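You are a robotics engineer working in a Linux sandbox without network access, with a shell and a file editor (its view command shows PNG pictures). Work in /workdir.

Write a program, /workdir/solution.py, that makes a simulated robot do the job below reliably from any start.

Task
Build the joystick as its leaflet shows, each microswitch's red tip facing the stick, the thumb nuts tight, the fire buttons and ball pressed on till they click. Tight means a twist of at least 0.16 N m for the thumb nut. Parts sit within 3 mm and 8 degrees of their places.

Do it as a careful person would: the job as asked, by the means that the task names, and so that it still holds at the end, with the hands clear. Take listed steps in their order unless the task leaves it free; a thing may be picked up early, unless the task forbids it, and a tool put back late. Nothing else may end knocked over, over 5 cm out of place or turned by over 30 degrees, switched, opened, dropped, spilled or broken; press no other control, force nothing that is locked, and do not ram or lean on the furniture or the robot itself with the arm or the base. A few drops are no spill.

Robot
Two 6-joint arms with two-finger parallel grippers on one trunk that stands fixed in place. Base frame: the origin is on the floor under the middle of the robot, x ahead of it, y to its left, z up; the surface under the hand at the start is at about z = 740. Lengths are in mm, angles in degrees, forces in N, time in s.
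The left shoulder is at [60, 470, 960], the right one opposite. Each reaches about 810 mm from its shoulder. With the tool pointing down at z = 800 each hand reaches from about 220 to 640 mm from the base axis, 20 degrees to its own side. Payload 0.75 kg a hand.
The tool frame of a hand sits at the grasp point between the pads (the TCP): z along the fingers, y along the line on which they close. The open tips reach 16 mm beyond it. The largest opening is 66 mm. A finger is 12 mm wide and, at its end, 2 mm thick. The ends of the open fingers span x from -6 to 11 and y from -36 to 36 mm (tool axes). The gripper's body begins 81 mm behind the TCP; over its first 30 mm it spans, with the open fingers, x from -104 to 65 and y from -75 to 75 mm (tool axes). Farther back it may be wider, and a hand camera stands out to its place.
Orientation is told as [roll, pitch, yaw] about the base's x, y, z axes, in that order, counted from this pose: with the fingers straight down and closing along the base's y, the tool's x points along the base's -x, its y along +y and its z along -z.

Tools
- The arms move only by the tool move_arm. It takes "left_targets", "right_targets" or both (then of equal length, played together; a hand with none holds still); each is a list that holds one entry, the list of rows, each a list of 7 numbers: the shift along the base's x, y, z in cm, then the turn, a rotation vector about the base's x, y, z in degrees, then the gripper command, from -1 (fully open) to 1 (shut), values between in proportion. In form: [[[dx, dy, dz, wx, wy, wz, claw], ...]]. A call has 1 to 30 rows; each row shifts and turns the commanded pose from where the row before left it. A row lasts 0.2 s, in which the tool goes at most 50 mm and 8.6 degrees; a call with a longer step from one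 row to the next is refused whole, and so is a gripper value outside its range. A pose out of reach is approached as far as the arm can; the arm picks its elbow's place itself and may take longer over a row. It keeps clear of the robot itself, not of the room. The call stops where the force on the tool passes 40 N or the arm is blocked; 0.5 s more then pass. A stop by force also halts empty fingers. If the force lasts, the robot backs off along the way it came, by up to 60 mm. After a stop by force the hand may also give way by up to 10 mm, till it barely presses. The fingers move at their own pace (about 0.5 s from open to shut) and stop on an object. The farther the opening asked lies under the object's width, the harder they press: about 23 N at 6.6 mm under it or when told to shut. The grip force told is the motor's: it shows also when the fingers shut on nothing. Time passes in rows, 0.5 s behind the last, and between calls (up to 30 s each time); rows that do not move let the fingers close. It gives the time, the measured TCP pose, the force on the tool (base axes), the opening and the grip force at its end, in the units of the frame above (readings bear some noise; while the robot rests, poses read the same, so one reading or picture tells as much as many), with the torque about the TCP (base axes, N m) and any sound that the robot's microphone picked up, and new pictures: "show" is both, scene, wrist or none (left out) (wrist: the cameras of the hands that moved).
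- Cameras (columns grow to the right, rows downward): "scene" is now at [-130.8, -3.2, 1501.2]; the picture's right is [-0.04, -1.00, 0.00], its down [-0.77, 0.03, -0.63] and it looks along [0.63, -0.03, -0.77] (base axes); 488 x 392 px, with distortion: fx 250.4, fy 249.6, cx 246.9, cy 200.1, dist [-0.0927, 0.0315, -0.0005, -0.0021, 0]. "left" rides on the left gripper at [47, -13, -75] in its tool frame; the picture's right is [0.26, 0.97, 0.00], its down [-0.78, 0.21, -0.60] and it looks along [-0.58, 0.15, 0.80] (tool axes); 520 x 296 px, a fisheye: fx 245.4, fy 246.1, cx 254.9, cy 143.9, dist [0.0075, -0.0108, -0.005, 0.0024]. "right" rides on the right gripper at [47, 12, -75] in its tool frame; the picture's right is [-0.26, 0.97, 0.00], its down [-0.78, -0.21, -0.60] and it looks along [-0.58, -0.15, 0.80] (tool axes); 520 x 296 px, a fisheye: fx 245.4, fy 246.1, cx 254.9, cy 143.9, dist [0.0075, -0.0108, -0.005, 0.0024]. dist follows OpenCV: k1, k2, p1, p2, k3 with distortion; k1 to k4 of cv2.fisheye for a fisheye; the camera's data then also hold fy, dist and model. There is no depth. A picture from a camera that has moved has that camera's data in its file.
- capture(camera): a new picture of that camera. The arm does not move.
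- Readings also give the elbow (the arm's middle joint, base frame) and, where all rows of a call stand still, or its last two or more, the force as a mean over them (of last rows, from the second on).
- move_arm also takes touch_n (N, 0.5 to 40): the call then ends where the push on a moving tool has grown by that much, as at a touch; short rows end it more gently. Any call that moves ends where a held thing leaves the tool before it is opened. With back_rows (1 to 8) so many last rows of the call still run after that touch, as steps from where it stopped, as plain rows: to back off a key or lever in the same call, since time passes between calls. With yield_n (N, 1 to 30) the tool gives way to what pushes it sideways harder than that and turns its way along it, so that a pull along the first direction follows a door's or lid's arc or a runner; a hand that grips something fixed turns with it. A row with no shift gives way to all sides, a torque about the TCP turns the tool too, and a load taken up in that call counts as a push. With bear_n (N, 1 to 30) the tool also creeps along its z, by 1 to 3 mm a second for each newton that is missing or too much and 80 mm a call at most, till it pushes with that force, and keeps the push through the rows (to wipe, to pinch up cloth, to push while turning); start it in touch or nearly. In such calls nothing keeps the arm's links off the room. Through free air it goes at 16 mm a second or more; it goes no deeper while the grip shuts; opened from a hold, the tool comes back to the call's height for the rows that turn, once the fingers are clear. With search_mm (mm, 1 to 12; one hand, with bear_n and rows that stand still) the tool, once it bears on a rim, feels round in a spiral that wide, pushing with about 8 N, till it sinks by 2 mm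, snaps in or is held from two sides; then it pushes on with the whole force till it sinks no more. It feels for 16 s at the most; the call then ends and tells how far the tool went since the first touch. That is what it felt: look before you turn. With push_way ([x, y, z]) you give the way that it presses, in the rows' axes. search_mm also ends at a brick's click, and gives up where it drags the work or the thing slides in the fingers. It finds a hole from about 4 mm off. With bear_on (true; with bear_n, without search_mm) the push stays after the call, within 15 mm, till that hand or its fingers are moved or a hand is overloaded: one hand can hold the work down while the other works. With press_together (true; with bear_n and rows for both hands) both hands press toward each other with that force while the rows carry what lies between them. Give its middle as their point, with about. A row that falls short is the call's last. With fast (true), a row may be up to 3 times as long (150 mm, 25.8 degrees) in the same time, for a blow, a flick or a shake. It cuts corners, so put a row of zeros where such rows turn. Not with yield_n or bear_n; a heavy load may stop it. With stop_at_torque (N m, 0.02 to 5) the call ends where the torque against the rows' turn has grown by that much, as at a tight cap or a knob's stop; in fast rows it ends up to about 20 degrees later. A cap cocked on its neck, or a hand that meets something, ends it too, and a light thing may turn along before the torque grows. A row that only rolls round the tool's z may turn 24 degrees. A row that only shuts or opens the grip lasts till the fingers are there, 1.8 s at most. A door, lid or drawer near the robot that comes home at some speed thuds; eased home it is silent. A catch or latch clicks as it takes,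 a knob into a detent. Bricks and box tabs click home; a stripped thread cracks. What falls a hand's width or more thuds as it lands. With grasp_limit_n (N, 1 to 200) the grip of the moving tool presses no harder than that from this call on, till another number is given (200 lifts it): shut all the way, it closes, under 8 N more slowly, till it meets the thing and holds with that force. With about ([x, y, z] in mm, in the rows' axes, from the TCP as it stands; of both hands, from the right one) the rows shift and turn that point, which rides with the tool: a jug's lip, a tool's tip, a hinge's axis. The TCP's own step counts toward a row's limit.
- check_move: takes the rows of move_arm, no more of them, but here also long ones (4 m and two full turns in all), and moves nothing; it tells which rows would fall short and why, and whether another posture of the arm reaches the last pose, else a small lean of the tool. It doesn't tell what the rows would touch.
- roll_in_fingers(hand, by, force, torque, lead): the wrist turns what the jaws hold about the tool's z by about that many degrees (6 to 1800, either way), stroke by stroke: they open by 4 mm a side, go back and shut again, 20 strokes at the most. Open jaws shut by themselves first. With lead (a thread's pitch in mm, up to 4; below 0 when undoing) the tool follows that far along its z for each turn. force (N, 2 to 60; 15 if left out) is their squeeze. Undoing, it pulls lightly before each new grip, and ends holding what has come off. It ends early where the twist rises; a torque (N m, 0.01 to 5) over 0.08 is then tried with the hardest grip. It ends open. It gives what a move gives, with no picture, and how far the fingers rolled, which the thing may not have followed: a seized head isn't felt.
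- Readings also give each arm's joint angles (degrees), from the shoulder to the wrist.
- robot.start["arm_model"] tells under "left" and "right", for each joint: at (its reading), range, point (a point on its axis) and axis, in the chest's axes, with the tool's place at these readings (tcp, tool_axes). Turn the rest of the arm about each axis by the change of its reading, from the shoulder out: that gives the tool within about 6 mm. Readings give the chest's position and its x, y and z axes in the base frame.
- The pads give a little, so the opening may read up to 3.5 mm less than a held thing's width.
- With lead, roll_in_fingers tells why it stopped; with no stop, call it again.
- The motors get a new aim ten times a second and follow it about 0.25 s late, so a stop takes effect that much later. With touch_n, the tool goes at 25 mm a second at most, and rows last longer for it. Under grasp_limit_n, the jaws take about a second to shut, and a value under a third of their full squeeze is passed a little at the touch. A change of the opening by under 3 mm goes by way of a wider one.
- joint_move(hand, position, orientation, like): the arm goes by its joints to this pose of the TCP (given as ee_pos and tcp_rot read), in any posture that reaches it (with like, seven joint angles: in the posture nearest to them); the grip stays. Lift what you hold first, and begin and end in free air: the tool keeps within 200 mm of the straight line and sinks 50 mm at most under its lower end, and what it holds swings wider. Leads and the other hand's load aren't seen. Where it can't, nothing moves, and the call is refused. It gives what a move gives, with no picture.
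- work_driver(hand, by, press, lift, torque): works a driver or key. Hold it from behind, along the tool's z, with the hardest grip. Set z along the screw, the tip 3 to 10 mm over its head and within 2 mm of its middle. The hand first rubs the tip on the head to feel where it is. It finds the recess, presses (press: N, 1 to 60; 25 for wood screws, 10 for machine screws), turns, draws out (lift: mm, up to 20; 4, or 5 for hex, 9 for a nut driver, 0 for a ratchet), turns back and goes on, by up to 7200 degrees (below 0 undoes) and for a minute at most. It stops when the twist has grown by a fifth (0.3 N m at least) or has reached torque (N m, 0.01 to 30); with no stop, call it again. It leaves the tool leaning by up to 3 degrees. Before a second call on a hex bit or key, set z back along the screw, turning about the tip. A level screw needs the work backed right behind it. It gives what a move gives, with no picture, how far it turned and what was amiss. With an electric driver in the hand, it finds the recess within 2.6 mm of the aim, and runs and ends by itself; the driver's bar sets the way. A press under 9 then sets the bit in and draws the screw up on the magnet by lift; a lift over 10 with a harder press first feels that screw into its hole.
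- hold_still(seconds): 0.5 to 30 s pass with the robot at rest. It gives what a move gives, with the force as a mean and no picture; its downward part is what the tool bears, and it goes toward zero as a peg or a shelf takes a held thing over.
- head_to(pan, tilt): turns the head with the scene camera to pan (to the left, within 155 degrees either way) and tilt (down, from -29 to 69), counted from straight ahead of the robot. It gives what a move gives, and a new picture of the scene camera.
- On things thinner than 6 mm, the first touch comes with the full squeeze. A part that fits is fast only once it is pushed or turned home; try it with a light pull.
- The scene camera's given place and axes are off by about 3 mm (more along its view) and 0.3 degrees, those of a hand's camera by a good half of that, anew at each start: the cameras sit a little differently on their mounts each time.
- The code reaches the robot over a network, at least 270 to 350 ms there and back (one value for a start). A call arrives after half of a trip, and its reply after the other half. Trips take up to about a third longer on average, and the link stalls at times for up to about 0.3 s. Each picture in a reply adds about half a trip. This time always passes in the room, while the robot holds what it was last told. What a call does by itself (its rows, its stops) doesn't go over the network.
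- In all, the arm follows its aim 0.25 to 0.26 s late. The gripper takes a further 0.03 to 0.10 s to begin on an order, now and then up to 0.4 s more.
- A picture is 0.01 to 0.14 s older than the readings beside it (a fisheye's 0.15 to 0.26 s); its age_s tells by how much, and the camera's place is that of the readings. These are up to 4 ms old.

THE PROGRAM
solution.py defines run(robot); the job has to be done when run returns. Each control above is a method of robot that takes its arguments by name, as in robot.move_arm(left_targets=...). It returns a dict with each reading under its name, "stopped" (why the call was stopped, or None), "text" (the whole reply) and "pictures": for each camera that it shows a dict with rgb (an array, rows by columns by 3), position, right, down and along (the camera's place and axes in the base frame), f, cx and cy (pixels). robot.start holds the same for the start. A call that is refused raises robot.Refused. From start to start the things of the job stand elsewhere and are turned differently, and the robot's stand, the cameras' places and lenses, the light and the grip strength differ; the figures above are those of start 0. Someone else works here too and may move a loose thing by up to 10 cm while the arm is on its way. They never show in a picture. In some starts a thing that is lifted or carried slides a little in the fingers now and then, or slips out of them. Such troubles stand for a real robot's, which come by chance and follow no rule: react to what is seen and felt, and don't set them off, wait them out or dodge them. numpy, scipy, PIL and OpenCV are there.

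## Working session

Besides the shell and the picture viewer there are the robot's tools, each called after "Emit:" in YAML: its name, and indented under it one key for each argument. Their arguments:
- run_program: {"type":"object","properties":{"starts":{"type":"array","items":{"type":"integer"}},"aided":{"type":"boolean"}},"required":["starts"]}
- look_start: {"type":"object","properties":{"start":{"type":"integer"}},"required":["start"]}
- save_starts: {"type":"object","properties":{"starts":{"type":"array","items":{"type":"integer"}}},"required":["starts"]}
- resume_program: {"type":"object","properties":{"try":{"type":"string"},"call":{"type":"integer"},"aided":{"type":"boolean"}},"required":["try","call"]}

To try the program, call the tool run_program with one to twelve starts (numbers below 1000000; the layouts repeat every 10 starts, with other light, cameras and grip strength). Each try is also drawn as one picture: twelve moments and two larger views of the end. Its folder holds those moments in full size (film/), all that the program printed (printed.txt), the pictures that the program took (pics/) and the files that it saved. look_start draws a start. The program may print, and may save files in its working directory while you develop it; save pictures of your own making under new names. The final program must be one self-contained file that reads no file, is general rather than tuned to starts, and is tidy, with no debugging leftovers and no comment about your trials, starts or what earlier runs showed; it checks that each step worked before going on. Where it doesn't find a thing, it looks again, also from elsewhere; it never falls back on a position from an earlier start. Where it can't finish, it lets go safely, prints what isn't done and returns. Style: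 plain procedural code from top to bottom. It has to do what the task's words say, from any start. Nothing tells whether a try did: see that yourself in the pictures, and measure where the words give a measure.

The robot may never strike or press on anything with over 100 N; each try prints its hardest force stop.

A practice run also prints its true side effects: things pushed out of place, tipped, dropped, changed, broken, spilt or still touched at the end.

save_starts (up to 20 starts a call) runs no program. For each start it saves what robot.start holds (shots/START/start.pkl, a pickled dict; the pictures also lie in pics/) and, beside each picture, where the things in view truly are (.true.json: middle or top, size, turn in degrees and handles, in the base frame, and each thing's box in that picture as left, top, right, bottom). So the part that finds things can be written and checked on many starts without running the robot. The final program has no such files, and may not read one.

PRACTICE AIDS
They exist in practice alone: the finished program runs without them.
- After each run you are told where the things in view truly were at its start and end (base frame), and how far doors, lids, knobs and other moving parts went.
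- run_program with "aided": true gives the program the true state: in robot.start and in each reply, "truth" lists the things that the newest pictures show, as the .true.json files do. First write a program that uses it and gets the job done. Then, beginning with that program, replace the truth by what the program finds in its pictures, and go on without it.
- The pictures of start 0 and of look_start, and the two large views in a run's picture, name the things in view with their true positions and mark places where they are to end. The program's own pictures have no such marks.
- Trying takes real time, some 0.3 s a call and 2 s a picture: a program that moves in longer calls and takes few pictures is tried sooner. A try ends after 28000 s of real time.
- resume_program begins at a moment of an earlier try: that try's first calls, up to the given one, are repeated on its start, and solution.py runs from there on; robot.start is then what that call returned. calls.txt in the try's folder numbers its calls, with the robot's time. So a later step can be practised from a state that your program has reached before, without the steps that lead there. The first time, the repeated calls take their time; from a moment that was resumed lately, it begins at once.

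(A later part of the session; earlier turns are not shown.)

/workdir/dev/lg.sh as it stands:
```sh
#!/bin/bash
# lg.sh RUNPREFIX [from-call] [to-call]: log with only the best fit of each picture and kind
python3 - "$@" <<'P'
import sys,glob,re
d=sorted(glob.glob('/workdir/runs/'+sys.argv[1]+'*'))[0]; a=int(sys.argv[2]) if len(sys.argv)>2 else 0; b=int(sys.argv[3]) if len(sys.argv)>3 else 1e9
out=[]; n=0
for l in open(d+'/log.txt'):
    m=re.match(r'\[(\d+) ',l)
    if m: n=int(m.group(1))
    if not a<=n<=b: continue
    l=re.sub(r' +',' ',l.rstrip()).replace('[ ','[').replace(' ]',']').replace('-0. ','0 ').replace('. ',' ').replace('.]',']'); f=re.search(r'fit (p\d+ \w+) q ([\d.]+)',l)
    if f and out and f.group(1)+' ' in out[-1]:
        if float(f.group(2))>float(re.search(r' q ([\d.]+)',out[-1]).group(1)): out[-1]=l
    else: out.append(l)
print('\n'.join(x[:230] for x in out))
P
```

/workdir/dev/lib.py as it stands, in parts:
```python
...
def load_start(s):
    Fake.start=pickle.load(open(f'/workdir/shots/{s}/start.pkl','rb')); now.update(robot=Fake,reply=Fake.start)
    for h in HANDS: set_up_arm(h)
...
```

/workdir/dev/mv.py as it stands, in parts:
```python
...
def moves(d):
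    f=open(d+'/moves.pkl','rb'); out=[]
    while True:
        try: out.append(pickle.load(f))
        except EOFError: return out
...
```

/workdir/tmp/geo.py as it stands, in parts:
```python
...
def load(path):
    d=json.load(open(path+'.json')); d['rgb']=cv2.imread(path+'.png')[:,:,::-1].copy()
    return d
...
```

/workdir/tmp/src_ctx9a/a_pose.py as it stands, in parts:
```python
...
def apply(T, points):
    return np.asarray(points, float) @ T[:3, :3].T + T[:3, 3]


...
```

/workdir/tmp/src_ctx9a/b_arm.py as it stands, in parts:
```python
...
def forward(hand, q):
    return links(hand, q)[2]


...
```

```bash
cd /workdir && dev/lg.sh 046_start35 575 630 | cut -c1-200 | head -90
```

```text
[575 1436] NUT -7.76 22.30 true [7.1 -11.9 8] yaw -166 tilt 7 case [275.0, -39.0] -72.00
[576 1444] roll 220.00 {'stop_at_torque': 0.1} ran 214.99 22.30 22.00
[581 1456] fit p119 nut q 0.94 [276.2 -103.1 780.9 0.1 -162] moved [0.3 0 -0.1 -0.2 0 -0]
[581 1456] fit p119 several q 0.12 [253.1 -27.2 744.8 0 -73.6] moved [-0.3 1.5 0.1 0 0 -1.6]
[584 1462] settle [0.3 1.6 -0.9] -> [0.4 0.5 1.3] 2
[586 1464] NUT -7.85 22.50 true [15.4 -18.8 8] yaw -20 tilt 0 case [275.0, -39.0] -72.00
[587 1475] roll 220.00 {'stop_at_torque': 0.1} ran 215.13 22.50 22.00
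[592 1487] fit p120 nut q 0.89 [271 -102.4 781.3 0.1 -162] moved [0.4 0 0.4 -0.1 0 -0]
[592 1487] fit p120 several q 0.07 [246.5 -27.5 744.6 0.1 -72.2] moved [0.1 -0.2 -0.1 0 0 -0.2]
[595 1492] settle [-0.9 -0.9 0.8] -> [0.2 0.2 0] 2
[597 1495] NUT -7.48 22.70 true [20.1 -20.3 8] yaw 129 tilt 0 case [275.0, -39.0] -72.00
[598 1505] roll 220.00 {'stop_at_torque': 0.1} ran 215.61 22.40 21.80
[603 1516] fit p121 nut q 0.93 [267 -103.1 781.5 0.2 -162] moved [-0.5 0 0.3 0 0.2 -0]
[603 1516] fit p121 several q 0.08 [240.3 -28.9 744.7 0.1 -70.9] moved [0.1 -2.4 0 0 0 1.1]
[606 1522] settle [1.5 0 -1.6] -> [-0.2 0.3 0.2] 2
[608 1524] NUT -7.22 23.10 true [24.9 -21.9 7] yaw -82 tilt 0 case [275.0, -39.0] -72.00
[609 1532] roll 220.00 {'stop_at_torque': 0.1} ran 215.83 22.40 22.10
[614 1545] fit p122 nut q 0.32 [271.6 -93.1 782 0.1 -162] moved [-0.8 -1.1 0.5 0 0 -0]
[615 1546] fit p123 several q 0.06 [242.6 -28.3 739.5 0.3 -72.8] moved [0.3 -0.1 -0.5 0.1 -0.3 -0.8]
[615 1546] TROUBLE the case is not where it was @ lose_case < see_case < see_fitted < grip_nut < screw_down < bring_home < build_in < persist
[615 1546] SURVEY
[617 1553] fit p124 several q 0.72 [285 -38.6 740 0 -72.2] moved [-2.7 2.1 0 0 0 -0.2]
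[619 1561] fit p125 several q 0.52 [275.2 -41 741.4 0.4 -72] moved [0.2 1.4 1.4 0 -0.4 2.2]
[619 1561] examine right case [285 -38.6 740 0 -72.2] [275.2 -41 740 0 -72] [([275.0, -39.0, 765.0], -72.0, 0)]
[619 1561] SURVEY
[621 1567] CHECKPOINT home_nut_621
[623 1576] fit p127 nut q 0.18 [293.8 -118.7 776.9 0.1 -162] moved [-0.4 0.2 0.1 -0.1 0 -0]
[624 1577] fit p128 several q 0.49 [274.9 -40.6 741 0.2 -72.1] moved [-0.6 -0.1 1 0.2 0.1 -0.1]
[624 1577] fit p128 nut q 0.15 [294.1 -116.3 795 17.9 -161.1] moved [5 -1.1 4.1 -10.9 -14.3 -0.4]
[624 1577] FITTED nut None true [29.9 -16.2 -29] yaw 71 tilt 0 case [275.0, -39.0] -72.00
[624 1577] TROUBLE the nut is not where it was @ grip_nut < screw_down < bring_home < build_in < persist
[624 1577] SURVEY
[626 1584] SURVEY
[629 1591] fit p131 nut q 0.48 [340.8 -186.7 740.1 0 180] moved [0.3 0.3 0.1 0 0 -0]
[629 1591] examine right nut [343.1 -177.7 740 0 180] None [([266.0, -108.0, 755.0], -91.0, 0)]
```

```bash
cd /workdir && dev/lg.sh 046_start35 520 575 | cut -c1-200 | head -90
```

```text
[521 1307] fit p111 nut q 0.94 [479.3 -10.8 739.2 0.4 45.2] moved [0.6 0.2 -0.8 0 0.4 0.1]
[522 1309] settle [0.4 0.5 1.1] -> [0.4 0.5 1.1] 0
[524 1312] settle [-0.1 -0.2 -2.3] -> [0.6 0.7 -1.2] 1
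[526 1316] taken, width 22.70 force [5.5, 6.4, -6.9]
[526 1316] LAY [440 -60 740 0 0]
[531 1327] SURVEY
[535 1339] fit p113 nut q 0.92 [437.1 -59.9 739.5 0 -179.8] moved [-0.3 -0.3 -0.5 0 0 0.2]
[535 1339] examine right nut [451.9 -56.9 740 0 180] [437.1 -59.9 740 0 -179.8] [([438.0, -58.0, 747.0], 89.0, 0)]
[535 1339] TAKE right nut cost 0.0 tilt 0 at [437.1 -59.9 740 0 -179.8] q [47 -23 46 0 67 -133]
[538 1350] fit p114 nut q 0.86 [436.1 -59 738.9 0.3 -179.7] moved [0.4 -0.6 -1.1 0.1 0.3 0.1]
[540 1353] settle [0.2 1.7 1.4] -> [1.4 0.4 1.6] 1
[541 1356] settle [-0.2 -0.8 -0.7] -> [-0.2 -0.8 -0.7] 0
[543 1360] taken, width 22.80 force [4.3, 3.8, -6.8]
[543 1360] CHECKPOINT put_nut_543
[545 1366] fit p115 nut q 0.82 [297 -117.3 802.3 0.6 -161.6] moved [0.1 -0.6 0.8 0.2 0.6 -0]
[545 1366] fit p115 several q 0.62 [275.1 -40.2 741.1 0.2 -72] moved [0.4 0.2 1.1 0.2 0.1 -0.3]
[550 1375] floor shift 3.60
[550 1375] ENTER nut right [79 0 44 0 -90] err [0.6 1 17.3] in hand [0.5 -0.6 20.4] q [56 -53 89 0 54 -143]
[552 1378] fit p116 nut q 0.88 [299.4 -114.7 799.2 0.6 -162.2] moved [-0.3 0.1 0.5 0.2 0.4 0]
[552 1378] fit p116 several q 0.62 [275.1 -40.3 741 0 -72] moved [0.1 0 1 0 0 0]
[553 1380] lined [-0.3 0.5 9.7] 1
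[554 1382] at [0.3 -1.4 4.9] F [-4 -7 2]
[555 1388] at [1.8 -3.8 0.5] F [-4 -5 3]
[555 1388] IN [1.8 -3.8 0.5]
[558 1393] CHECKPOINT home_nut_558
[560 1400] fit p117 nut q 0.49 [293.4 -117.8 785.3 0.2 -162] moved [1.4 0 -3.9 -0.2 0 0]
[560 1400] fit p117 several q 0.19 [272.3 -42.2 744.6 0.1 -74.5] moved [0.6 3.4 -0.1 0 -0.1 -2.5]
[562 1404] settle [-0.8 -0.3 -0.1] -> [0.5 -0.2 -0.1] 1
[564 1407] NUT -3.42 22.50 true [6.7 -0.2 10] yaw 56 tilt 38 case [275.0, -39.0] -72.00
[565 1417] roll 220.00 {'stop_at_torque': 0.1} ran 215.63 22.60 21.60
[570 1428] fit p118 nut q 0.78 [286 -108.4 781 0.5 -162] moved [2.1 -1.5 -4.3 0.2 0.4 0]
[570 1428] fit p118 several q 0.12 [259.3 -33.9 744.7 0.1 -70.8] moved [-0.2 -2.4 0 0 0 1.2]
[573 1434] settle [-0.7 -0.4 -1.6] -> [-1.5 -0.1 -1.7] 2
[575 1436] NUT -7.76 22.30 true [7.1 -11.9 8] yaw -166 tilt 7 case [275.0, -39.0] -72.00
```

```bash
cd /workdir && for d in runs/04[36]_start*; do grep -A9 "floor shift" $d/log.txt | sed 's/  */ /g; s/\[ /[/g; s/ \]/]/g' | python3 -c "
import sys,re
o=''
for l in sys.stdin:
    if 'floor shift' in l: o+='\n$(basename $d) fs '+l.split()[-1]
    elif 'ENTER' in l: m=re.search(r'nut (\w+).*hand \[(.*?)\] q \[(.*?)\]',l); o+=' '+m.group(1)[0]+' el'+m.group(3).split()[2]+' z'+m.group(2).split()[2]
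    elif ' rub' in l: o+=' R'
    elif ' at [' in l: o+=' ('+re.search(r'at \[(.*?)\]',l).group(1)+')'
    elif 'lined' in l: o+=' L('+re.search(r'lined \[(.*?)\]',l).group(1)+')'
    elif ' IN ' in l: o+=' IN'
print(o[1:])"; done | cut -c1-150; python3 - <<'EOF'
import pickle,sys
sys.path.insert(0,'/workdir/dev')
from lib import *
f=open('/workdir/runs/046_start35/moves.pkl','rb')
load_start(0)
while True:
    try: m=pickle.load(f)
    except EOFError: break
    if 545<=m['n']<=556: print(m['n'],apply(forward(m['h'],m['q0']),TIP),apply(forward(m['h'],m['q']),TIP),'cmd',apply(forward(m['h'],m['c1']),TIP),m['f'])
EOF
```

```text
043_start10 fs 2.01 r el93. z20.2 L(-1. -0.2 9.9) (0.8 -1.1 4.) (1.7 -1.5 1.) IN
043_start10 fs -0.35 l el63. z18.5 L(0.8 0.6 10.) (-0.1 0.7 5.8) R (0.1 0.4 4.6) (-1.2 4.3 2.)
043_start11 fs -3.28 r el91. z22. L(-0.2 0.4 9.5) (0.5 0.7 5.7) (1.3 0.8 4.8) IN
043_start11 fs 2.57 r el50. z20.9 L(-1.7 0.7 13.7) (0.1 0.4 8.6) R (1.7 0.6 4.7) (2.8 -0.3 1.4)
043_start12 fs -3.77 r el90. z21.2 L(-2.2 1.9 15.8) (1.1 0.4 6.7)
043_start12 fs -2.13 r el46. z22. L(-1. -0.6 9.4) (-0.6 -1.3 7.1) R (-1. -1.3 5.9) R

043_start17 fs -1.24 l el75. z21.1 L(1.5 -0.5 12.4) (1.2 -0.1 6.) R (1.1 0. 5.7) (0.9 -2.1 3.)
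043_start17 fs -2.41 r el90. z22.2 L(-0.9 1. 9.9) (-0.2 0.3 6.8) R (-1.1 -0.1 5.8) R
043_start20 fs -2.74 r el90. z22.5 L(-2.8 0.4 11.3) (0.3 -0.2 5.5) (1. -0.3 4.7) IN
043_start20 fs -1.35 l el74. z20. L(1.6 1.3 12.) (0.1 0.5 5.7) (0.4 -0.8 4.5) IN
043_start21 fs -2.94 r el90. z22.4 L(-1.2 1.5 13.8) (0.9 -1.6 6.)
043_start21 fs -2.15 r el49. z21. L(-2. 0.9 14.4) (0.9 -0. 6.8) R (0.3 -0.6 6.) R
043_start22 fs -2.53 r el91. z20.2 L(-0.5 -0.1 8.8) (-0.6 -0.3 6.6) R (-1.2 -1.3 5.5) (2.1 -0.1 4.9)
043_start22 fs -1.93 r el47. z21.4 L(-2.1 0.7 14.5) (0.2 0.4 6.6) R (-0.2 -0. 5.8) R

043_start25 fs -3.02 r el91. z22.2 L(-1.8 1.1 11.7) (0.7 -1. 5.7) (0.9 -3.1 4.8) IN
043_start25 fs -2.11 r el52. z21.5 L(-1.6 0.7 13.9) (0.2 -0.9 5.9) R (0.2 -0.5 5.4) (1.8 0.9 4.6)
043_start26 fs -1.57 r el91. z22.4 L(-2.2 0.8 13.4) (0.2 -0.8 5.9)
043_start26 fs 0.12 r el46. z23.1 L(-1. 0.9 12.) (-0.9 0.4 9.) R (1.1 -0.1 6.1) R
043_start28 fs -2.19 r el52. z22.3 L(-1.3 0.6 12.4) (-0.8 -0.9 7.) R (-1. -1. 5.9) R
043_start28 fs -2.34 r el92. z21.8 L(-0.5 0.7 9.4) (0.2 -1.1 5.6) (1.3 -0.6 4.9) IN
046_start30 fs -1.17 r el81. z22.3 L(1.6 -1.4 11.8) (0.7 -0.4 6.) R (0.7 -0.4 6.) R
046_start30 fs -1.89 l el82. z21. L(-1.3 -0.5 11.6) (-0.3 0.3 6.8) R (0.3 -0.8 5.8) R
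046_start31 fs -2.36 r el90. z22.4 L(-0.7 0.3 10.5) (0.1 -0.4 6.) R (-0. -0.3 5.9) R
046_start31 fs -1.83 r el46. z22.2 L(-2.4 1. 14.5) (-0.9 0.3 7.1) R (-0.6 -0. 5.8) R
046_start32 fs -3.88 r el91. z22. L(-2.1 1.7 14.3) (-0.2 -0. 5.9)
046_start33 fs -0.92 r el79. z22.4 L(1.5 -0.7 12.6) (0.2 -0.1 7.1) R (-0.6 0.2 6.) R
046_start33 fs -2.22 l el85. z22.5 L(-2.7 -2.2 12.8) (-0.2 -0.8 6.3) R (-0.2 -0.7 6.2) R
046_start34 fs -0.86 l el71. z22.4 L(1.9 1. 12.) (0.3 0.8 6.2) R (0.3 0.9 6.1) R
046_start34 fs -2.29 r el95. z22.6 L(-0.9 0.7 10.3) (-0.3 -0.1 6.1) R (-0.3 0. 6.) R
046_start35 fs -1.74 r el46. z21.5 L(-1.8 0.9 13.1) (-0.7 0.8 6.2) R (-0.8 1. 5.6) (-1.7 -0.6 2.8)
046_start35 fs 3.60 r el89. z20.4 L(-0.3 0.5 9.7) (0.3 -1.4 4.9) (1.8 -3.8 0.5) IN
046_start36 fs 0.65 r el90. z20.5 L(-1.1 1.1 10.6) (-0.7 0.7 7.2) R (0.6 -1.2 3.7) (2.5 0.2 1.7)
046_start36 fs -0.06 r el48. z21.6 L(-2.5 0.9 15.1) (-1.3 1.3 8.6) R (-0.5 -0.3 6.) R
046_start37 fs -0.60 l el75. z21.5 L(0.9 1. 9.9) (-0.5 0.3 5.8) (-0.5 -1.7 4.8) IN
046_start37 fs -2.97 r el88. z22. L(-1.6 0.6 10.5) (0.4 0.4 6.9) R (0.3 0.4 5.5) (1.6 -0.3 4.9)
046_start38 fs -2.21 r el90. z23.5 L(-1.5 0.6 10.3) (-0. -0.7 6.3) R (-0.1 -0.6 6.2) R
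046_start38 fs -1.27 l el68. z21.6 L(1. 1.3 12.3) (-0.4 1.5 5.8) (-0.6 -2.4 5.) IN
046_start39 fs 1.70 r el44. z23.1 L(-1.8 1. 13.5) (-0.6 0.1 6.6) R (0.1 -0.1 3.7) (1. 0.7 2.9)
046_start39 fs -1.01 r el91. z23.7 L(-0.6 0.2 10.2) (-0.1 0.1 5.7) (0.1 -0.4 5.1) IN
046_start46 fs 0.14 r el44. z22.2 L(-2.5 0.9 14.5) (-0.7 -0.2 6.2) R (-0.6 -0.1 6.1) R
046_start46 fs -1.91 r el96. z22.9 L(-0.7 0.2 10.1) (-0.2 -0.4 5.7) (0.6 -0.4 4.7) IN
046_start47 fs -1.51 l el75. z21.8 L(1.2 0.1 11.) (0.8 -0.9 5.9) R (0.8 -0.9 5.8) R
046_start47 fs -2.33 r el86. z21.7 L(-0.9 0.7 10.7) (-0.1 0.1 5.9) R (-0.1 0.3 5.9) R
546 [ 301.27 -113.15  804.12] [ 325.98 -103.84  800.96] cmd [ 328.75 -100.86  804.32] [-7.8, -10.7, 2.2]
547 [ 325.98 -103.84  800.96] [ 326.33 -103.68  791.75] cmd [ 326.84 -103.73  790.91] [0.1, 1.0, 4.5]
548 [ 326.33 -103.68  791.75] [ 326.23 -103.98  790.85] cmd [ 326.71 -102.76  789.33] [-0.5, 1.1, 4.8]
549 [ 326.23 -103.98  790.85] [ 326.12 -103.57  810.18] cmd [330.89 -95.3  831.52] [0.6, 0.6, -8.5]
550 [ 326.12 -103.57  810.18] [ 304.98 -111.54  808.16] cmd [ 306.57 -105.58  825.14] [8.4, 10.6, -5.2]
551 [ 304.98 -111.54  808.16] [ 303.75 -110.43  801.15] cmd [ 302.79 -109.17  800.41] [0.7, 1.1, 4.4]
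553 [ 303.53 -110.56  800.85] [ 304.33 -110.79  800.67] cmd [ 307.56 -105.25  810.69] [1.1, 1.6, -2.8]
554 [ 304.33 -110.79  800.67] [ 302.79 -112.02  795.82] cmd [ 303.69 -110.25  795.79] [-3.7, -6.7, 1.9]
555 [ 302.79 -112.02  795.82] [ 294.08 -112.75  791.24] cmd [ 294.71 -110.72  793.64] [-4.1, -5.0, 3.4]
556 [ 294.08 -112.75  791.24] [ 293.59 -112.28  791.37] cmd [ 296.32 -108.    800.65] [-1.0, -1.0, -2.1]
```

```bash
cd /workdir && for d in runs/046_start*; do python3 - $d <<'EOF'
import sys,re
o='';q=n=None
for l in open(sys.argv[1]+'/log.txt'):
    m=re.search(r'fit p\d+ several q ([\d.]+)',l)
    if m: q=float(m.group(1))
    m=re.search(r'fit p\d+ nut q ([\d.]+)',l)
    if m: n=float(m.group(1))
    if 'ENTER nut' in l: o+='\n'+sys.argv[1][-2:]+':'
    m=re.search(r'NUT (\S+)',l)
    if m: o+=' %d/%.0f'%(100*q,float(m.group(1)))
print(o[1:])
EOF
done | cut -c1-160
```

```text
30: 42/4 42/3 44/3 44/2 46/2 46/1 49/0 52/-0 53/-1 53/-1 53/-2 54/-2
30: 49/5 53/5 59/4 59/2 59/2 56/1 59/1 56/0 59/-0 60/-1 62/-1 65/-1
31: 41/5 41/3 43/2 46/2 49/1 51/1 52/-0 55/-1 53/-2 54/-2 57/-2 56/-3
31: 54/5 53/4 54/3 53/2 54/2 54/1 56/0 57/-0 60/-1 59/-2 62/-2 59/-2
32: 39/5 40/4 41/3 44/3 45/2 48/2 48/1 49/0 50/-0 46/-1 48/-2 52/-2
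33: 53/4 51/3 49/3 43/2 48/2 48/1 48/1 54/1 53/-0 54/-1 59/-1 55/-1 54/-2 55/-1
33: 52/4 56/4 59/3 60/3 59/2 56/1 57/0 61/0 62/-0 64/-1 64/-2 63/-3
34: 65/4 66/3 64/2 66/2 66/1 64/1 59/-0 68/-1 67/-1 71/-2 73/-2 76/-2
34: 46/5 49/3 49/3 50/2 54/2 55/0 56/-0 57/-1 57/-1 55/-2 57/-2 53/-2
35: 50/3 52/2 55/2 50/2 49/1 47/0 55/-0 56/-1 50/-1 59/-2 62/-2 57/-2
35: 19/-3 12/-8 12/-8 7/-7 8/-7
36: 45/-0 48/-0 39/-1 42/-1 47/-1 42/-2 43/-2 45/-3 49/-4 52/-4 60/-5 51/-5
36: 56/3 56/3 55/2 56/2 56/1 55/0 52/-0 56/-1 60/-1 57/-2 62/-3 59/-3
37: 61/3 63/2 62/2 62/1 68/1 71/0 71/-1 72/-1 70/-2 67/-2 73/-2 72/-3
37: 55/3 52/2 51/2 52/2 49/1 52/0 53/-0 53/-1 57/-2 59/-2 63/-3 60/-4
38: 42/4 46/3 46/3 47/2 47/2 48/1 50/0 50/-0 53/-1 50/-1 54/-2 52/-3
38: 60/4 59/3 60/3 64/2 65/1 63/1 65/0 66/-1 69/-1 67/-2 67/-3 69/-3
39: 44/2 49/1 53/1 52/0 55/-0 56/-1 55/-2 56/-3 60/-3 60/-3 62/-3 57/-4
39: 48/3 50/2 48/1 49/1 48/0 45/-0 43/-1 45/-1 52/-1 51/-2 56/-3 55/-3
46: 49/3 47/3 48/2 46/1 49/0 52/1 51/0 53/-1 59/-1 61/-2 61/-3 67/-3
46: 43/3 45/2 48/1 49/1 46/-0 47/-1 48/-1 50/-2 53/-2 52/-3 54/-4 51/-4
47: 56/4 59/3 56/3 61/1 57/1 56/0 68/-0 69/-0 66/-1 70/-2 67/-2 74/-1
47: 46/4 47/3 50/2 49/1 46/1 52/0 51/-0 53/-1 55/-1 53/-2 56/-3 53/-3
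```

```bash
cd /workdir && dev/lg.sh 046_start38 215 330 | cut -c1-170 | head -100
```

```text
[218 558] fit p61 switch q 0.89 [417.5 506.6 740.1 0.1 -97.5] moved [-0.2 0.1 0.1 0 0 -1.5]
[218 558] examine left switch [406.7 505.6 740 0 180] [417.5 506.6 740 0 -97.5] [([419.0, 514.0, 745.0], -97.0, 0)]
[218 558] TAKE left switch cost 3.1 tilt 0 at [417.5 506.6 740 0 -97.5] q [6 -52 106 0 36 13]
[220 563] fit p62 switch q 0.88 [417.6 506.8 740.5 0.1 -97.3] moved [-0.3 0.2 0.5 0.1 0 0.2]
[222 566] settle [2.8 0.2 0.6] -> [1.5 0 0.8] 1
[223 568] settle [0.9 -0.1 1.3] -> [0.9 -0.1 1.3] 0
[225 572] taken, width 14.70 force [-1.2, 0.2, -7.4]
[225 572] CHECKPOINT put_switch_225
[228 581] fit p63 switch q 0.78 [259.8 -16.9 778.9 0.9 179.9] moved [-0.2 0.2 0.5 0.1 0.2 -0.6]
[228 581] fit p63 several q 0.80 [280.7 -30.4 740.4 0.6 -89.5] moved [-0.4 0.2 0.4 -0.6 0.2 0]
[228 581] ENTER switch left [-12 -20.5 20.1 0 -90] err [-1.8 -0.6 18.2] in hand [7.9 0.2 19.8] q [-68 -31 54 0 68 22]
[230 584] fit p64 switch q 0.64 [261.2 -20.9 771.8 1.9 -179.6] moved [0.5 -0.3 0.9 -0.3 -1.6 -0.1]
[230 584] fit p64 several q 0.80 [280.9 -30.2 740.9 0.6 -89.3] moved [-0.2 0.2 0.9 -0.5 0.2 0.2]
[233 588] lined [4.1 1.6 13.1] 3
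[234 591] at [3.2 0.8 5.4] F [-8 18 3]
[234 591] rub 1.20
[235 598] at [1.3 0.1 2.5] F [-3 8 2]
[236 600] at [1.2 0.4 0.3] F [8 -17 -4]
[236 600] IN [1.2 0.4 0.3]
[239 604] CHECKPOINT home_switch_239
[241 607] fit p65 several q 0.78 [282.6 -31.5 740.3 0.2 -88.8] moved [1.4 1.7 0.3 -0.1 0.2 0.6]
[241 607] fit p65 switch q 0.87 [261.1 -18.2 763.4 4.9 -178.6] moved [0.8 -1.8 -3.2 -4.5 -1.2 0.1]
[241 607] FITTED switch [0.2 -0.3 -0.1 -0.1 -0.1 -0.5] true [-0.8 3.3 4.9] yaw 0 tilt 0 case [287.0, -29.0] -88.00
[241 607] DONE switch
[241 607] CHECKPOINT done_switch_241
[241 607] SURVEY
[243 613] TAKE left shaft cost 0.3 tilt 8 at [641.7 335.6 748.3 0 138.1] q [-11 -23 40 -4 65 -148]
[245 621] fit p67 shaft q 0.67 [641.3 336.8 748.5 0.3 138] moved [-0.4 0.2 0.2 0.1 0.3 -0]
[248 626] settle [1.7 1.2 1.8] -> [-0.3 0.5 -1.2] 2
[250 629] settle [1 -0.5 3.5] -> [-0.7 -0.5 -1.2] 1
[252 633] taken, width 7.60 force [-1.7, 0.9, -6.9]
[252 633] CHECKPOINT put_shaft_252
[254 641] fit p68 shaft q 0.72 [283.6 -14.8 780.3 0.7 -14] moved [0.5 0.5 0.1 -0.1 0.4 -0]
[254 641] fit p68 several q 0.81 [282.8 -32 740.6 0.1 -88.7] moved [0.5 0.2 0.6 0 -0.1 0.1]
[254 641] ENTER shaft left [-18 0 9 0 75] err [0.9 1.1 30.7] in hand [-0.1 0.5 39.6] q [-63 -28 45 -6 79 -47]
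[256 644] fit p69 shaft q 0.61 [283.8 -14.9 766 0.6 -13.7] moved [0.1 -0.1 0.1 0 0.1 -0]
[256 644] fit p69 several q 0.79 [282.9 -31.8 740.9 0.2 -88.7] moved [-0.2 0.1 0.9 0 -0.2 0]
[259 649] lined [1.8 1.6 16.4] 3
[260 651] at [0.7 0.6 10.1] F [-5 9 2]
[261 652] at [1.1 -0.2 9.9] F [-6 11 3]
[262 653] at [2.8 0.1 9.8] F [1 -1 10]
[262 653] rub 1.20
[263 660] at [0.5 -0.3 9.7] F [-8 14 4]
[264 662] at [1.5 0.9 9] F [-3 7 8]
[265 663] at [1.6 0.9 9] F [-2 6 8]
[265 663] rub 1.20
[266 669] at [1.1 0.4 9] F [-4 8 4]
[267 670] at [1.2 0.4 8.9] F [3 0 10]
[268 672] at [1.5 0.5 8.8] F [6 -9 13]
[268 672] rub 1.20
[269 678] at [1.3 0.6 8.9] F [-4 8 5]
[271 681] fit p70 shaft q 0.51 [281.6 -14.8 765.9 0.7 -13.7] moved [0.5 0.4 0 0 0 -0]
[271 681] fit p70 several q 0.79 [283 -32 740.8 0.3 -88.6] moved [0.2 0.1 0.8 0.1 -0.3 0.1]
[274 685] lined [-0.5 0.7 16.2] 3
[275 687] at [-2.6 0.4 10.6] F [-2 5 2]
[275 687] rub 1.60
[276 694] at [0.8 -0.2 9.3] F [0 -1 6]
[277 695] at [0.8 -0.3 9.4] F [-10 18 3]
[278 696] at [1.1 0 9.2] F [2 -4 10]
[278 696] rub 1.60
[279 703] at [-0.1 0.5 9.1] F [-6 13 2]
[280 704] at [0.5 1.2 9] F [3 -5 8]
[281 706] at [0.8 1.6 8.8] F [8 -11 12]
[281 706] rub 1.60
[282 712] at [-0.4 0.3 9.1] F [-9 17 3]
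[283 714] at [0.2 0.7 8.9] F [0 2 10]
[284 715] at [1 1.3 8.9] F [-1 4 9]
[284 715] rub 1.60
[285 721] at [-0.5 1 9] F [-7 14 3]
[287 724] fit p71 shaft q 0.51 [283.6 -15.2 766.5 0.8 -13.5] moved [0.3 0.4 0 0 0 -0]
[287 724] fit p71 several q 0.77 [282.7 -31.9 740.4 0.1 -88.6] moved [-0.2 -0.3 0.4 0 -0.1 -0]
[287 724] lined [1.4 1.3 17.1] 0
[288 728] at [-1.1 0.3 10.7] F [-6 11 2]
[288 728] rub 2.20
[289 734] at [0.4 -0.4 9.2] F [2 -6 5]
[290 735] at [2.2 0.8 9.4] F [-10 17 3]
[291 737] at [2.5 1.2 9.2] F [-2 2 7]
[291 737] rub 2.20
[292 743] at [0.6 0.4 9.3] F [1 -2 4]
[293 745] at [0.6 0.4 9.2] F [2 -3 8]
[294 746] at [0.8 0.6 9.1] F [4 -7 10]
[294 746] rub 2.20
[295 752] at [0.8 1.2 9] F [-2 3 4]
[296 754] at [0.6 1.2 8.9] F [6 -7 9]
[297 755] at [1 1.3 8.9] F [8 -10 12]
[297 755] rub 2.20
[298 761] at [0.5 1.2 9] F [-2 5 3]
[300 764] fit p72 shaft q 0.57 [284 -15.4 766.8 0.7 -13.6] moved [0.3 0.4 0 0 0 -0]
[300 764] fit p72 several q 0.78 [282.7 -32.4 740.8 0.3 -88.7] moved [0.5 -0.1 0.8 0.1 -0.2 -0]
[301 766] lined [1.5 1.3 15.3] 1
[302 768] at [1.6 1.4 13.6] F [2 -4 4]
[302 768] rub 1.40
[303 775] at [-0.7 -0.2 11] F [-5 10 1]
[303 775] rub 1.40
[304 781] at [0.3 -0.4 9] F [-5 6 2]
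[305 783] at [0.7 0.1 8.9] F [-3 8 5]
[306 784] at [1.1 0.4 9.1] F [-4 9 6]
[306 784] rub 1.40
[307 790] at [1 1.2 8.7] F [3 -5 5]
[308 792] at [1.1 1.2 8.6] F [6 -8 11]
```

```bash
cd /workdir && dev/lg.sh 046_start38 559 640 | cut -c1-170 | tail -42; grep FITTED runs/046_start38/log.txt | head -7 | sed 's/  */ /g' | cut -c1-150; cat dev/zoom.py | head -20; cat dev/show.py | head
```

```text
[597 1596] ENTER gate left [-18 0 31 0 0] err [2.9 -0.7 67.6] in hand [3.6 0.1 16] q [-64 -41 62 -4 62 26]
[599 1600] fit p104 gate q 0.89 [282.1 -15.4 783.5 1.4 -88.7] moved [-1.1 -0.1 0.2 0.4 -1 -0.2]
[599 1600] fit p104 several q 0.68 [282.4 -32.2 740.5 0.6 -88.8] moved [0.3 0.6 0.5 -0.6 0.2 -0]
[602 1604] lined [1 0.6 12.8] 3
[603 1606] at [-0.1 0.2 5.8] F [-4 8 3]
[604 1608] at [0.2 0.6 2.2] F [-8 16 2]
[604 1608] IN [0.2 0.6 2.2]
[607 1612] CHECKPOINT home_gate_607
[609 1615] fit p105 several q 0.80 [282.1 -32.2 740.4 0.3 -88.8] moved [0 -0.3 0.4 0 0.3 0]
[609 1615] fit p105 gate q 0.96 [281.6 -14.5 770.9 0.3 -88.8] moved [0.1 -0.1 -0.6 0 -0.6 -0.1]
[609 1615] FITTED gate [0.1 -0.1 -0.6 0 -0.6 -0.1] true [0 -0.4 3] yaw 0 tilt 0 case [287.0, -30.0] -88.00
[609 1615] DONE gate
[609 1615] CHECKPOINT done_gate_609
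[609 1615] SURVEY
[613 1628] fit p107 cover q 0.70 [587.8 -173 739.8 0.1 -92.6] moved [0.9 3.3 -0.2 0 0.1 -2.6]
[613 1628] examine right cover [584.1 -165.8 740 0 180] [587.8 -173 740 0 -92.6] [([593.0, -184.0, 747.0], -92.0, 0)]
[616 1643] fit p108 several q 0.85 [282 -32.6 740.2 0.2 -88.8] moved [0.4 -0.1 0.2 0.2 0.1 0]
[616 1643] TAKE right cover cost 0.5 tilt 16 at [587.8 -173 740 0 -92.6] q [33 -23 48 -12 53 -139]
[618 1648] fit p109 cover q 0.75 [588.1 -173.7 739.1 0.2 -92.8] moved [-0.2 -0.5 -0.9 -0.2 0.1 -0.1]
[619 1650] settle [-0.3 0.7 -0.2] -> [-0.3 0.7 -0.2] 0
[621 1653] settle [0.5 1 3.1] -> [-0.8 0.1 -1.3] 1
[623 1657] taken, width 43.20 force [16.6, 10.2, -7.6]
[623 1657] CHECKPOINT put_cover_623
[625 1665] fit p110 cover q 0.75 [281.6 -15.3 836.9 0.4 -88.3] moved [0 -0.3 -0.2 -0.4 0 0.2]
[625 1665] ENTER cover right [-18 0 40 0 0] err [0.5 0.3 56.7] in hand [2.1 0 22] q [71 -46 72 -18 59 -102]
[627 1669] fit p111 cover q 0.73 [282 -13 796.8 0.8 -88.9] moved [0 -0.3 -0.2 -0.3 0 0.2]
[627 1669] lined [-1.7 0.6 16.5] 0
[628 1671] at [0.8 0.2 9] F [-2 -7 2]
[629 1672] at [-0.4 0.4 6.4] F [-2 -5 3]
[630 1674] at [0.6 0.5 1.2] F [2 2 6]
[631 1675] at [0.7 0.4 0.3] F [-5 -12 4]
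[631 1675] IN [0.7 0.4 0.3]
[634 1679] CHECKPOINT home_cover_634
[635 1680] fit p112 several q 0.63 [282.5 -33.4 740.8 0.6 -88.9] moved [0.8 0.5 0.8 -0.5 0.2 -0.1]
[635 1680] fit p112 cover q 0.66 [282.5 -15.5 780.9 0.7 -88.9] moved [0 0 0 -0.1 0 0]
[635 1680] FITTED cover [0 0 0 -0.1 0 0] true [19 0 7] yaw 0 tilt 0 case [287.0, -30.0] -88.00
[635 1680] DONE cover
[635 1680] CHECKPOINT done_cover_635
[635 1680] SURVEY
[639 1695] fit p114 nut q 0.72 [533.2 -33.2 739.7 0 -179.9] moved [0.4 -0.1 -0.3 0 0 0.1]
[639 1695] examine right nut [530.7 -28.9 740 0 180] [533.2 -33.2 740 0 -179.9] [([538.0, -27.0, 747.0], -54.0, 0)]
[639 1695] TAKE right nut cost 1.5 tilt 24 at [533.2 -33.2 740 0 45.1] q [42 -21 46 2 42 -4] to [440 -60 740 0 0]
[111 308] FITTED bush [ 0.6 -0.1 -1.6 -0.6 1.3 0. ] true [0. 0. 5.5] yaw -73 tilt 0 case [286.0, -30.0] -90.00
[138 364] FITTED switch [ 0.2 0.3 -0.1 0. -0.1 -0.8] true [-1.5 4. 4.9] yaw 0 tilt 0 case [286.0, -29.0] -90.00
[162 419] FITTED switch [ 0.3 0.5 0.3 0.4 0.2 -0. ] true [-0.3 4.3 4.9] yaw 0 tilt 0 case [286.0, -30.0] -89.00
[214 548] FITTED switch [-0.1 -0. 0.4 0. 0.4 -0.8] true [-1. 3.7 4.9] yaw -1 tilt 0 case [285.0, -28.0] -89.00
[241 607] FITTED switch [ 0.2 -0.3 -0.1 -0.1 -0.1 -0.5] true [-0.8 3.3 4.9] yaw 0 tilt 0 case [287.0, -29.0] -88.00
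[582 1560] FITTED shaft [ 0.2 0. 0.8 0.2 -0.4 -0. ] true [ 0.6 0.2 39. ] yaw 165 tilt 0 case [287.0, -30.0] -88.00
[609 1615] FITTED gate [ 0.1 -0.1 -0.6 -0. -0.6 -0.1] true [-0. -0.4 3. ] yaw 0 tilt 0 case [287.0, -30.0] -88.00
"""zoom.py KIND w RUN.start:id ... : raw | tight | loose, found edges green, missed red"""
from show import *
kind=sys.argv[1]; w=int(sys.argv[2]); ims=[]; s=max(1,250//w)
for a in sys.argv[3:]:
    r,i=a.split(':'); i=int(i); d=rundir(r.replace('.','_start')); p=load_pic(d,i); fs=[f for f in load_fits(d) if f['id']==i and f['kind']==kind][:2]
    u=project(p,apply(fs[0]['T'],(0,0,min(14,HULL[kind][:,2].mean())))).round().astype(int)
    for f in [None]+fs:
        im=(255*(p['rgb'][:,:,::-1]/255.)**.8).astype(np.uint8); im=cv2.resize(im,None,fx=s,fy=s,interpolation=cv2.INTER_CUBIC)
        e=f and visible_edges(p,f['solids'],f['T'],f['a'][1],1.0)
        if e:
            uv=project(p,apply(f['T'],e[0])); sh,st=find_edges(p,uv,e[2],e[3],e[4],2)
            for x,h,t,wt in zip(uv,sh,st,e[1]): cv2.circle(im,tuple((((x+.5)*s-.5)*16).round().astype(int)),int(14+18*wt),(255,0,0) if t<=5 else (0,255,0) if abs(h)<.9 else (0,0,255),-1,cv2.LINE_AA,4)
        im=cv2.copyMakeBorder(im,500,500,500,500,0)[500+(u[1]-w)*s:500+(u[1]+w)*s,500+(u[0]-w)*s:500+(u[0]+w)*s][::-1,::-1].copy()
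        cv2.putText(im,a+(' %.2f'%f['q'] if f else ''),(3,14),0,.5,(0,255,255),1); ims.append(im)
sheet(ims,3)
"""show.py RUN ids... : pictures with the last fit of each kind overlaid"""
from lib import *
import argparse,os
def load_pic(d,i):
    p=pickle.load(open(f'{d}/dbg/p{i:03d}.pkl','rb')); p['smooth']=cv2.GaussianBlur(p['rgb'].astype(np.float32),(0,0),.6); return p
def load_fits(d):
    out=[]
    if not os.path.exists(f'{d}/dbg/fits.pkl'): return out
    f=open(f'{d}/dbg/fits.pkl','rb')
    while True:
```

```bash
cd /workdir && dev/lg.sh 046_start38 560 582 | cut -c1-170; dev/lg.sh 046_start38 325 560 | grep " at \[" | awk '{print $6}' | tr -d ']' | tr '\n' ' ' | cut -c1-900; cd dev; python3 show.py 046_start38 65 69 70 103 -s 2 -c 2 -raw; sed -n 10,40p show.py
```

```text
[562 1513] CHECKPOINT put_shaft_562
[565 1524] fit p97 shaft q 0.66 [274.9 -14.1 776.5 0.5 -13.6] moved [-2.9 -0.6 0.1 0.1 0.1 -0]
[565 1524] fit p97 several q 0.81 [282.9 -32.8 740.9 0.2 -88.6] moved [0.2 0.2 0.9 0 -0.2 0]
[565 1524] ENTER shaft left [-18 0 9 0 75] err [-0.6 -4.5 26.6] in hand [0.3 0.4 39.7] q [-63 -29 47 -6 78 -48]
[567 1527] fit p98 shaft q 0.55 [283.5 -16.3 767.3 0.6 -13.9] moved [0.1 0.4 0 0 0 -0]
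[567 1527] fit p98 several q 0.79 [282.8 -32.8 740.8 0.1 -88.6] moved [0 -0.1 0.8 0.1 0 0]
[567 1527] lined [1.6 1.1 17.6] 0
[568 1529] at [-0.7 0 9] F [-9 18 2]
[569 1530] at [-0.5 0.2 8.8] F [-1 3 11]
[570 1532] at [0.2 0.8 8.4] F [6 -7 14]
[570 1532] rub 1.20
[571 1538] at [0.7 1.7 8.5] F [-5 10 5]
[572 1540] at [1 1.9 8.2] F [7 -10 12]
[573 1541] at [1.3 2.3 8.2] F [9 -13 13]
[573 1541] rub 1.20
[574 1547] at [0.8 2.2 8.3] F [2 -2 6]
[575 1548] at [0.8 2.3 8.2] F [5 -7 12]
[576 1550] at [-0.3 2.8 4.6] F [2 -2 4]
[577 1551] at [0.4 3.4 -0.2] F [4 -4 5]
[577 1551] IN [0.4 3.4 -0.2]
[580 1557] CHECKPOINT home_shaft_580
[582 1560] fit p99 several q 0.82 [282.3 -33.2 740.7 0.3 -88.6] moved [0.4 -0.6 0.7 -0.2 -0.2 -0]
[582 1560] fit p99 shaft q 0.79 [282.1 -15.2 750.5 0.3 -13.6] moved [0.2 0 0.8 0.2 -0.4 -0]
[582 1560] FITTED shaft [0.2 0 0.8 0.2 -0.4 -0] true [0.6 0.2 39] yaw 165 tilt 0 case [287.0, -30.0] -88.00
[582 1560] DONE shaft
[582 1560] CHECKPOINT done_shaft_582
[582 1560] SURVEY
8.7 11.3 9 8.7 8.6 8.7 8.6 8.6 8.7 8.5 8.5 8.8 9.9 8.5 8.7 8.7 8.6 8.6 8.5 8.5 8.5 8.5 8.6 12.7 9.2 9.1 9.1 9.1 9.1 8.9 9 8.9 8.9 9 9.9 9.1 9.1 9.1 8.8 8.7 8.8 8.9 8.8 9 11.1 9 9 8.9 9 8.9 8.8 8.9 8.8 9 9 9.6 9.1 9.1 8.9 8.6 8.6 8.8 8.6 8.7 8.9 9.9 9 8.6 8.7 8.5 8.5 8.7 8.5 8.5 8.5 12.2 9.2 8.8 8.8 8.8 8.7 8.9 8.9 8.8 8.7 9.3 11.6 9 8.7 8.7 8.7 8.6 8.5 9 8.9 8.8 8.9 10.8 8.8 8.7 8.3 8.5 8.5 8.4 8.4 8.1 8.3 8.4 9.9 9 9 8.8 8.7 8.7 8.7 8.6 8.5 8.7 10.5 8.9 8.9 8.7 8.8 8.6 8.6 8.8 8.6 8.6 8.7 12.4 9.3 9 8.8 8.9 8.7 8.8 8.9 8.9 8.9 8.8 12.7 9.7 8.8 8.8 8.8 8.7 8.4 8.6 8.6 8.8 8.4 10.8 9.3 9.3 9 9.2 9.3 8.7 8.8 8.9 8.9 8.9 
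    while True:
        try: out.append(pickle.load(f))
        except EOFError: return out
def rundir(a): return sorted(glob.glob(f'/workdir/runs/{a}*'))[0]
if __name__=='__main__':
    a=argparse.ArgumentParser(); a.add_argument('d'); a.add_argument('n',nargs='+',type=int); a.add_argument('-s',type=float,default=1.3); a.add_argument('-c',type=int,default=3); a.add_argument('-r',default=None); a.add_argument('-raw',action='store_true'); a.add_argument('-both',action='store_true')
    a=a.parse_args(); d=rundir(a.d); F=load_fits(d); ims=[]
    for i in a.n:
        p=load_pic(d,i); best={}
        for f in F:
            if f['id']==i and (f['kind'] not in best or f['q']>best[f['kind']]['q']): best[f['kind']]=f
        for raw in ([True,False] if a.both else [a.raw]):
            im=overlay(p,[] if raw else [(f['solids'],f['T']) for f in best.values()],a.s,mask=False)
            if a.r: x0,y0,x1,y1=[int(int(v)*a.s) for v in a.r.split(',')]; im=im[y0:y1,x0:x1]
            if p['camera']!='scene': im=im[::-1,::-1].copy()
            cv2.putText(im,f"p{i} "+' '.join('%s %.2f'%(k,f['q']) for k,f in best.items()),(3,14),0,.5,(0,255,255),1); ims.append(im)
    sheet(ims,min(a.c,len(ims)))
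```

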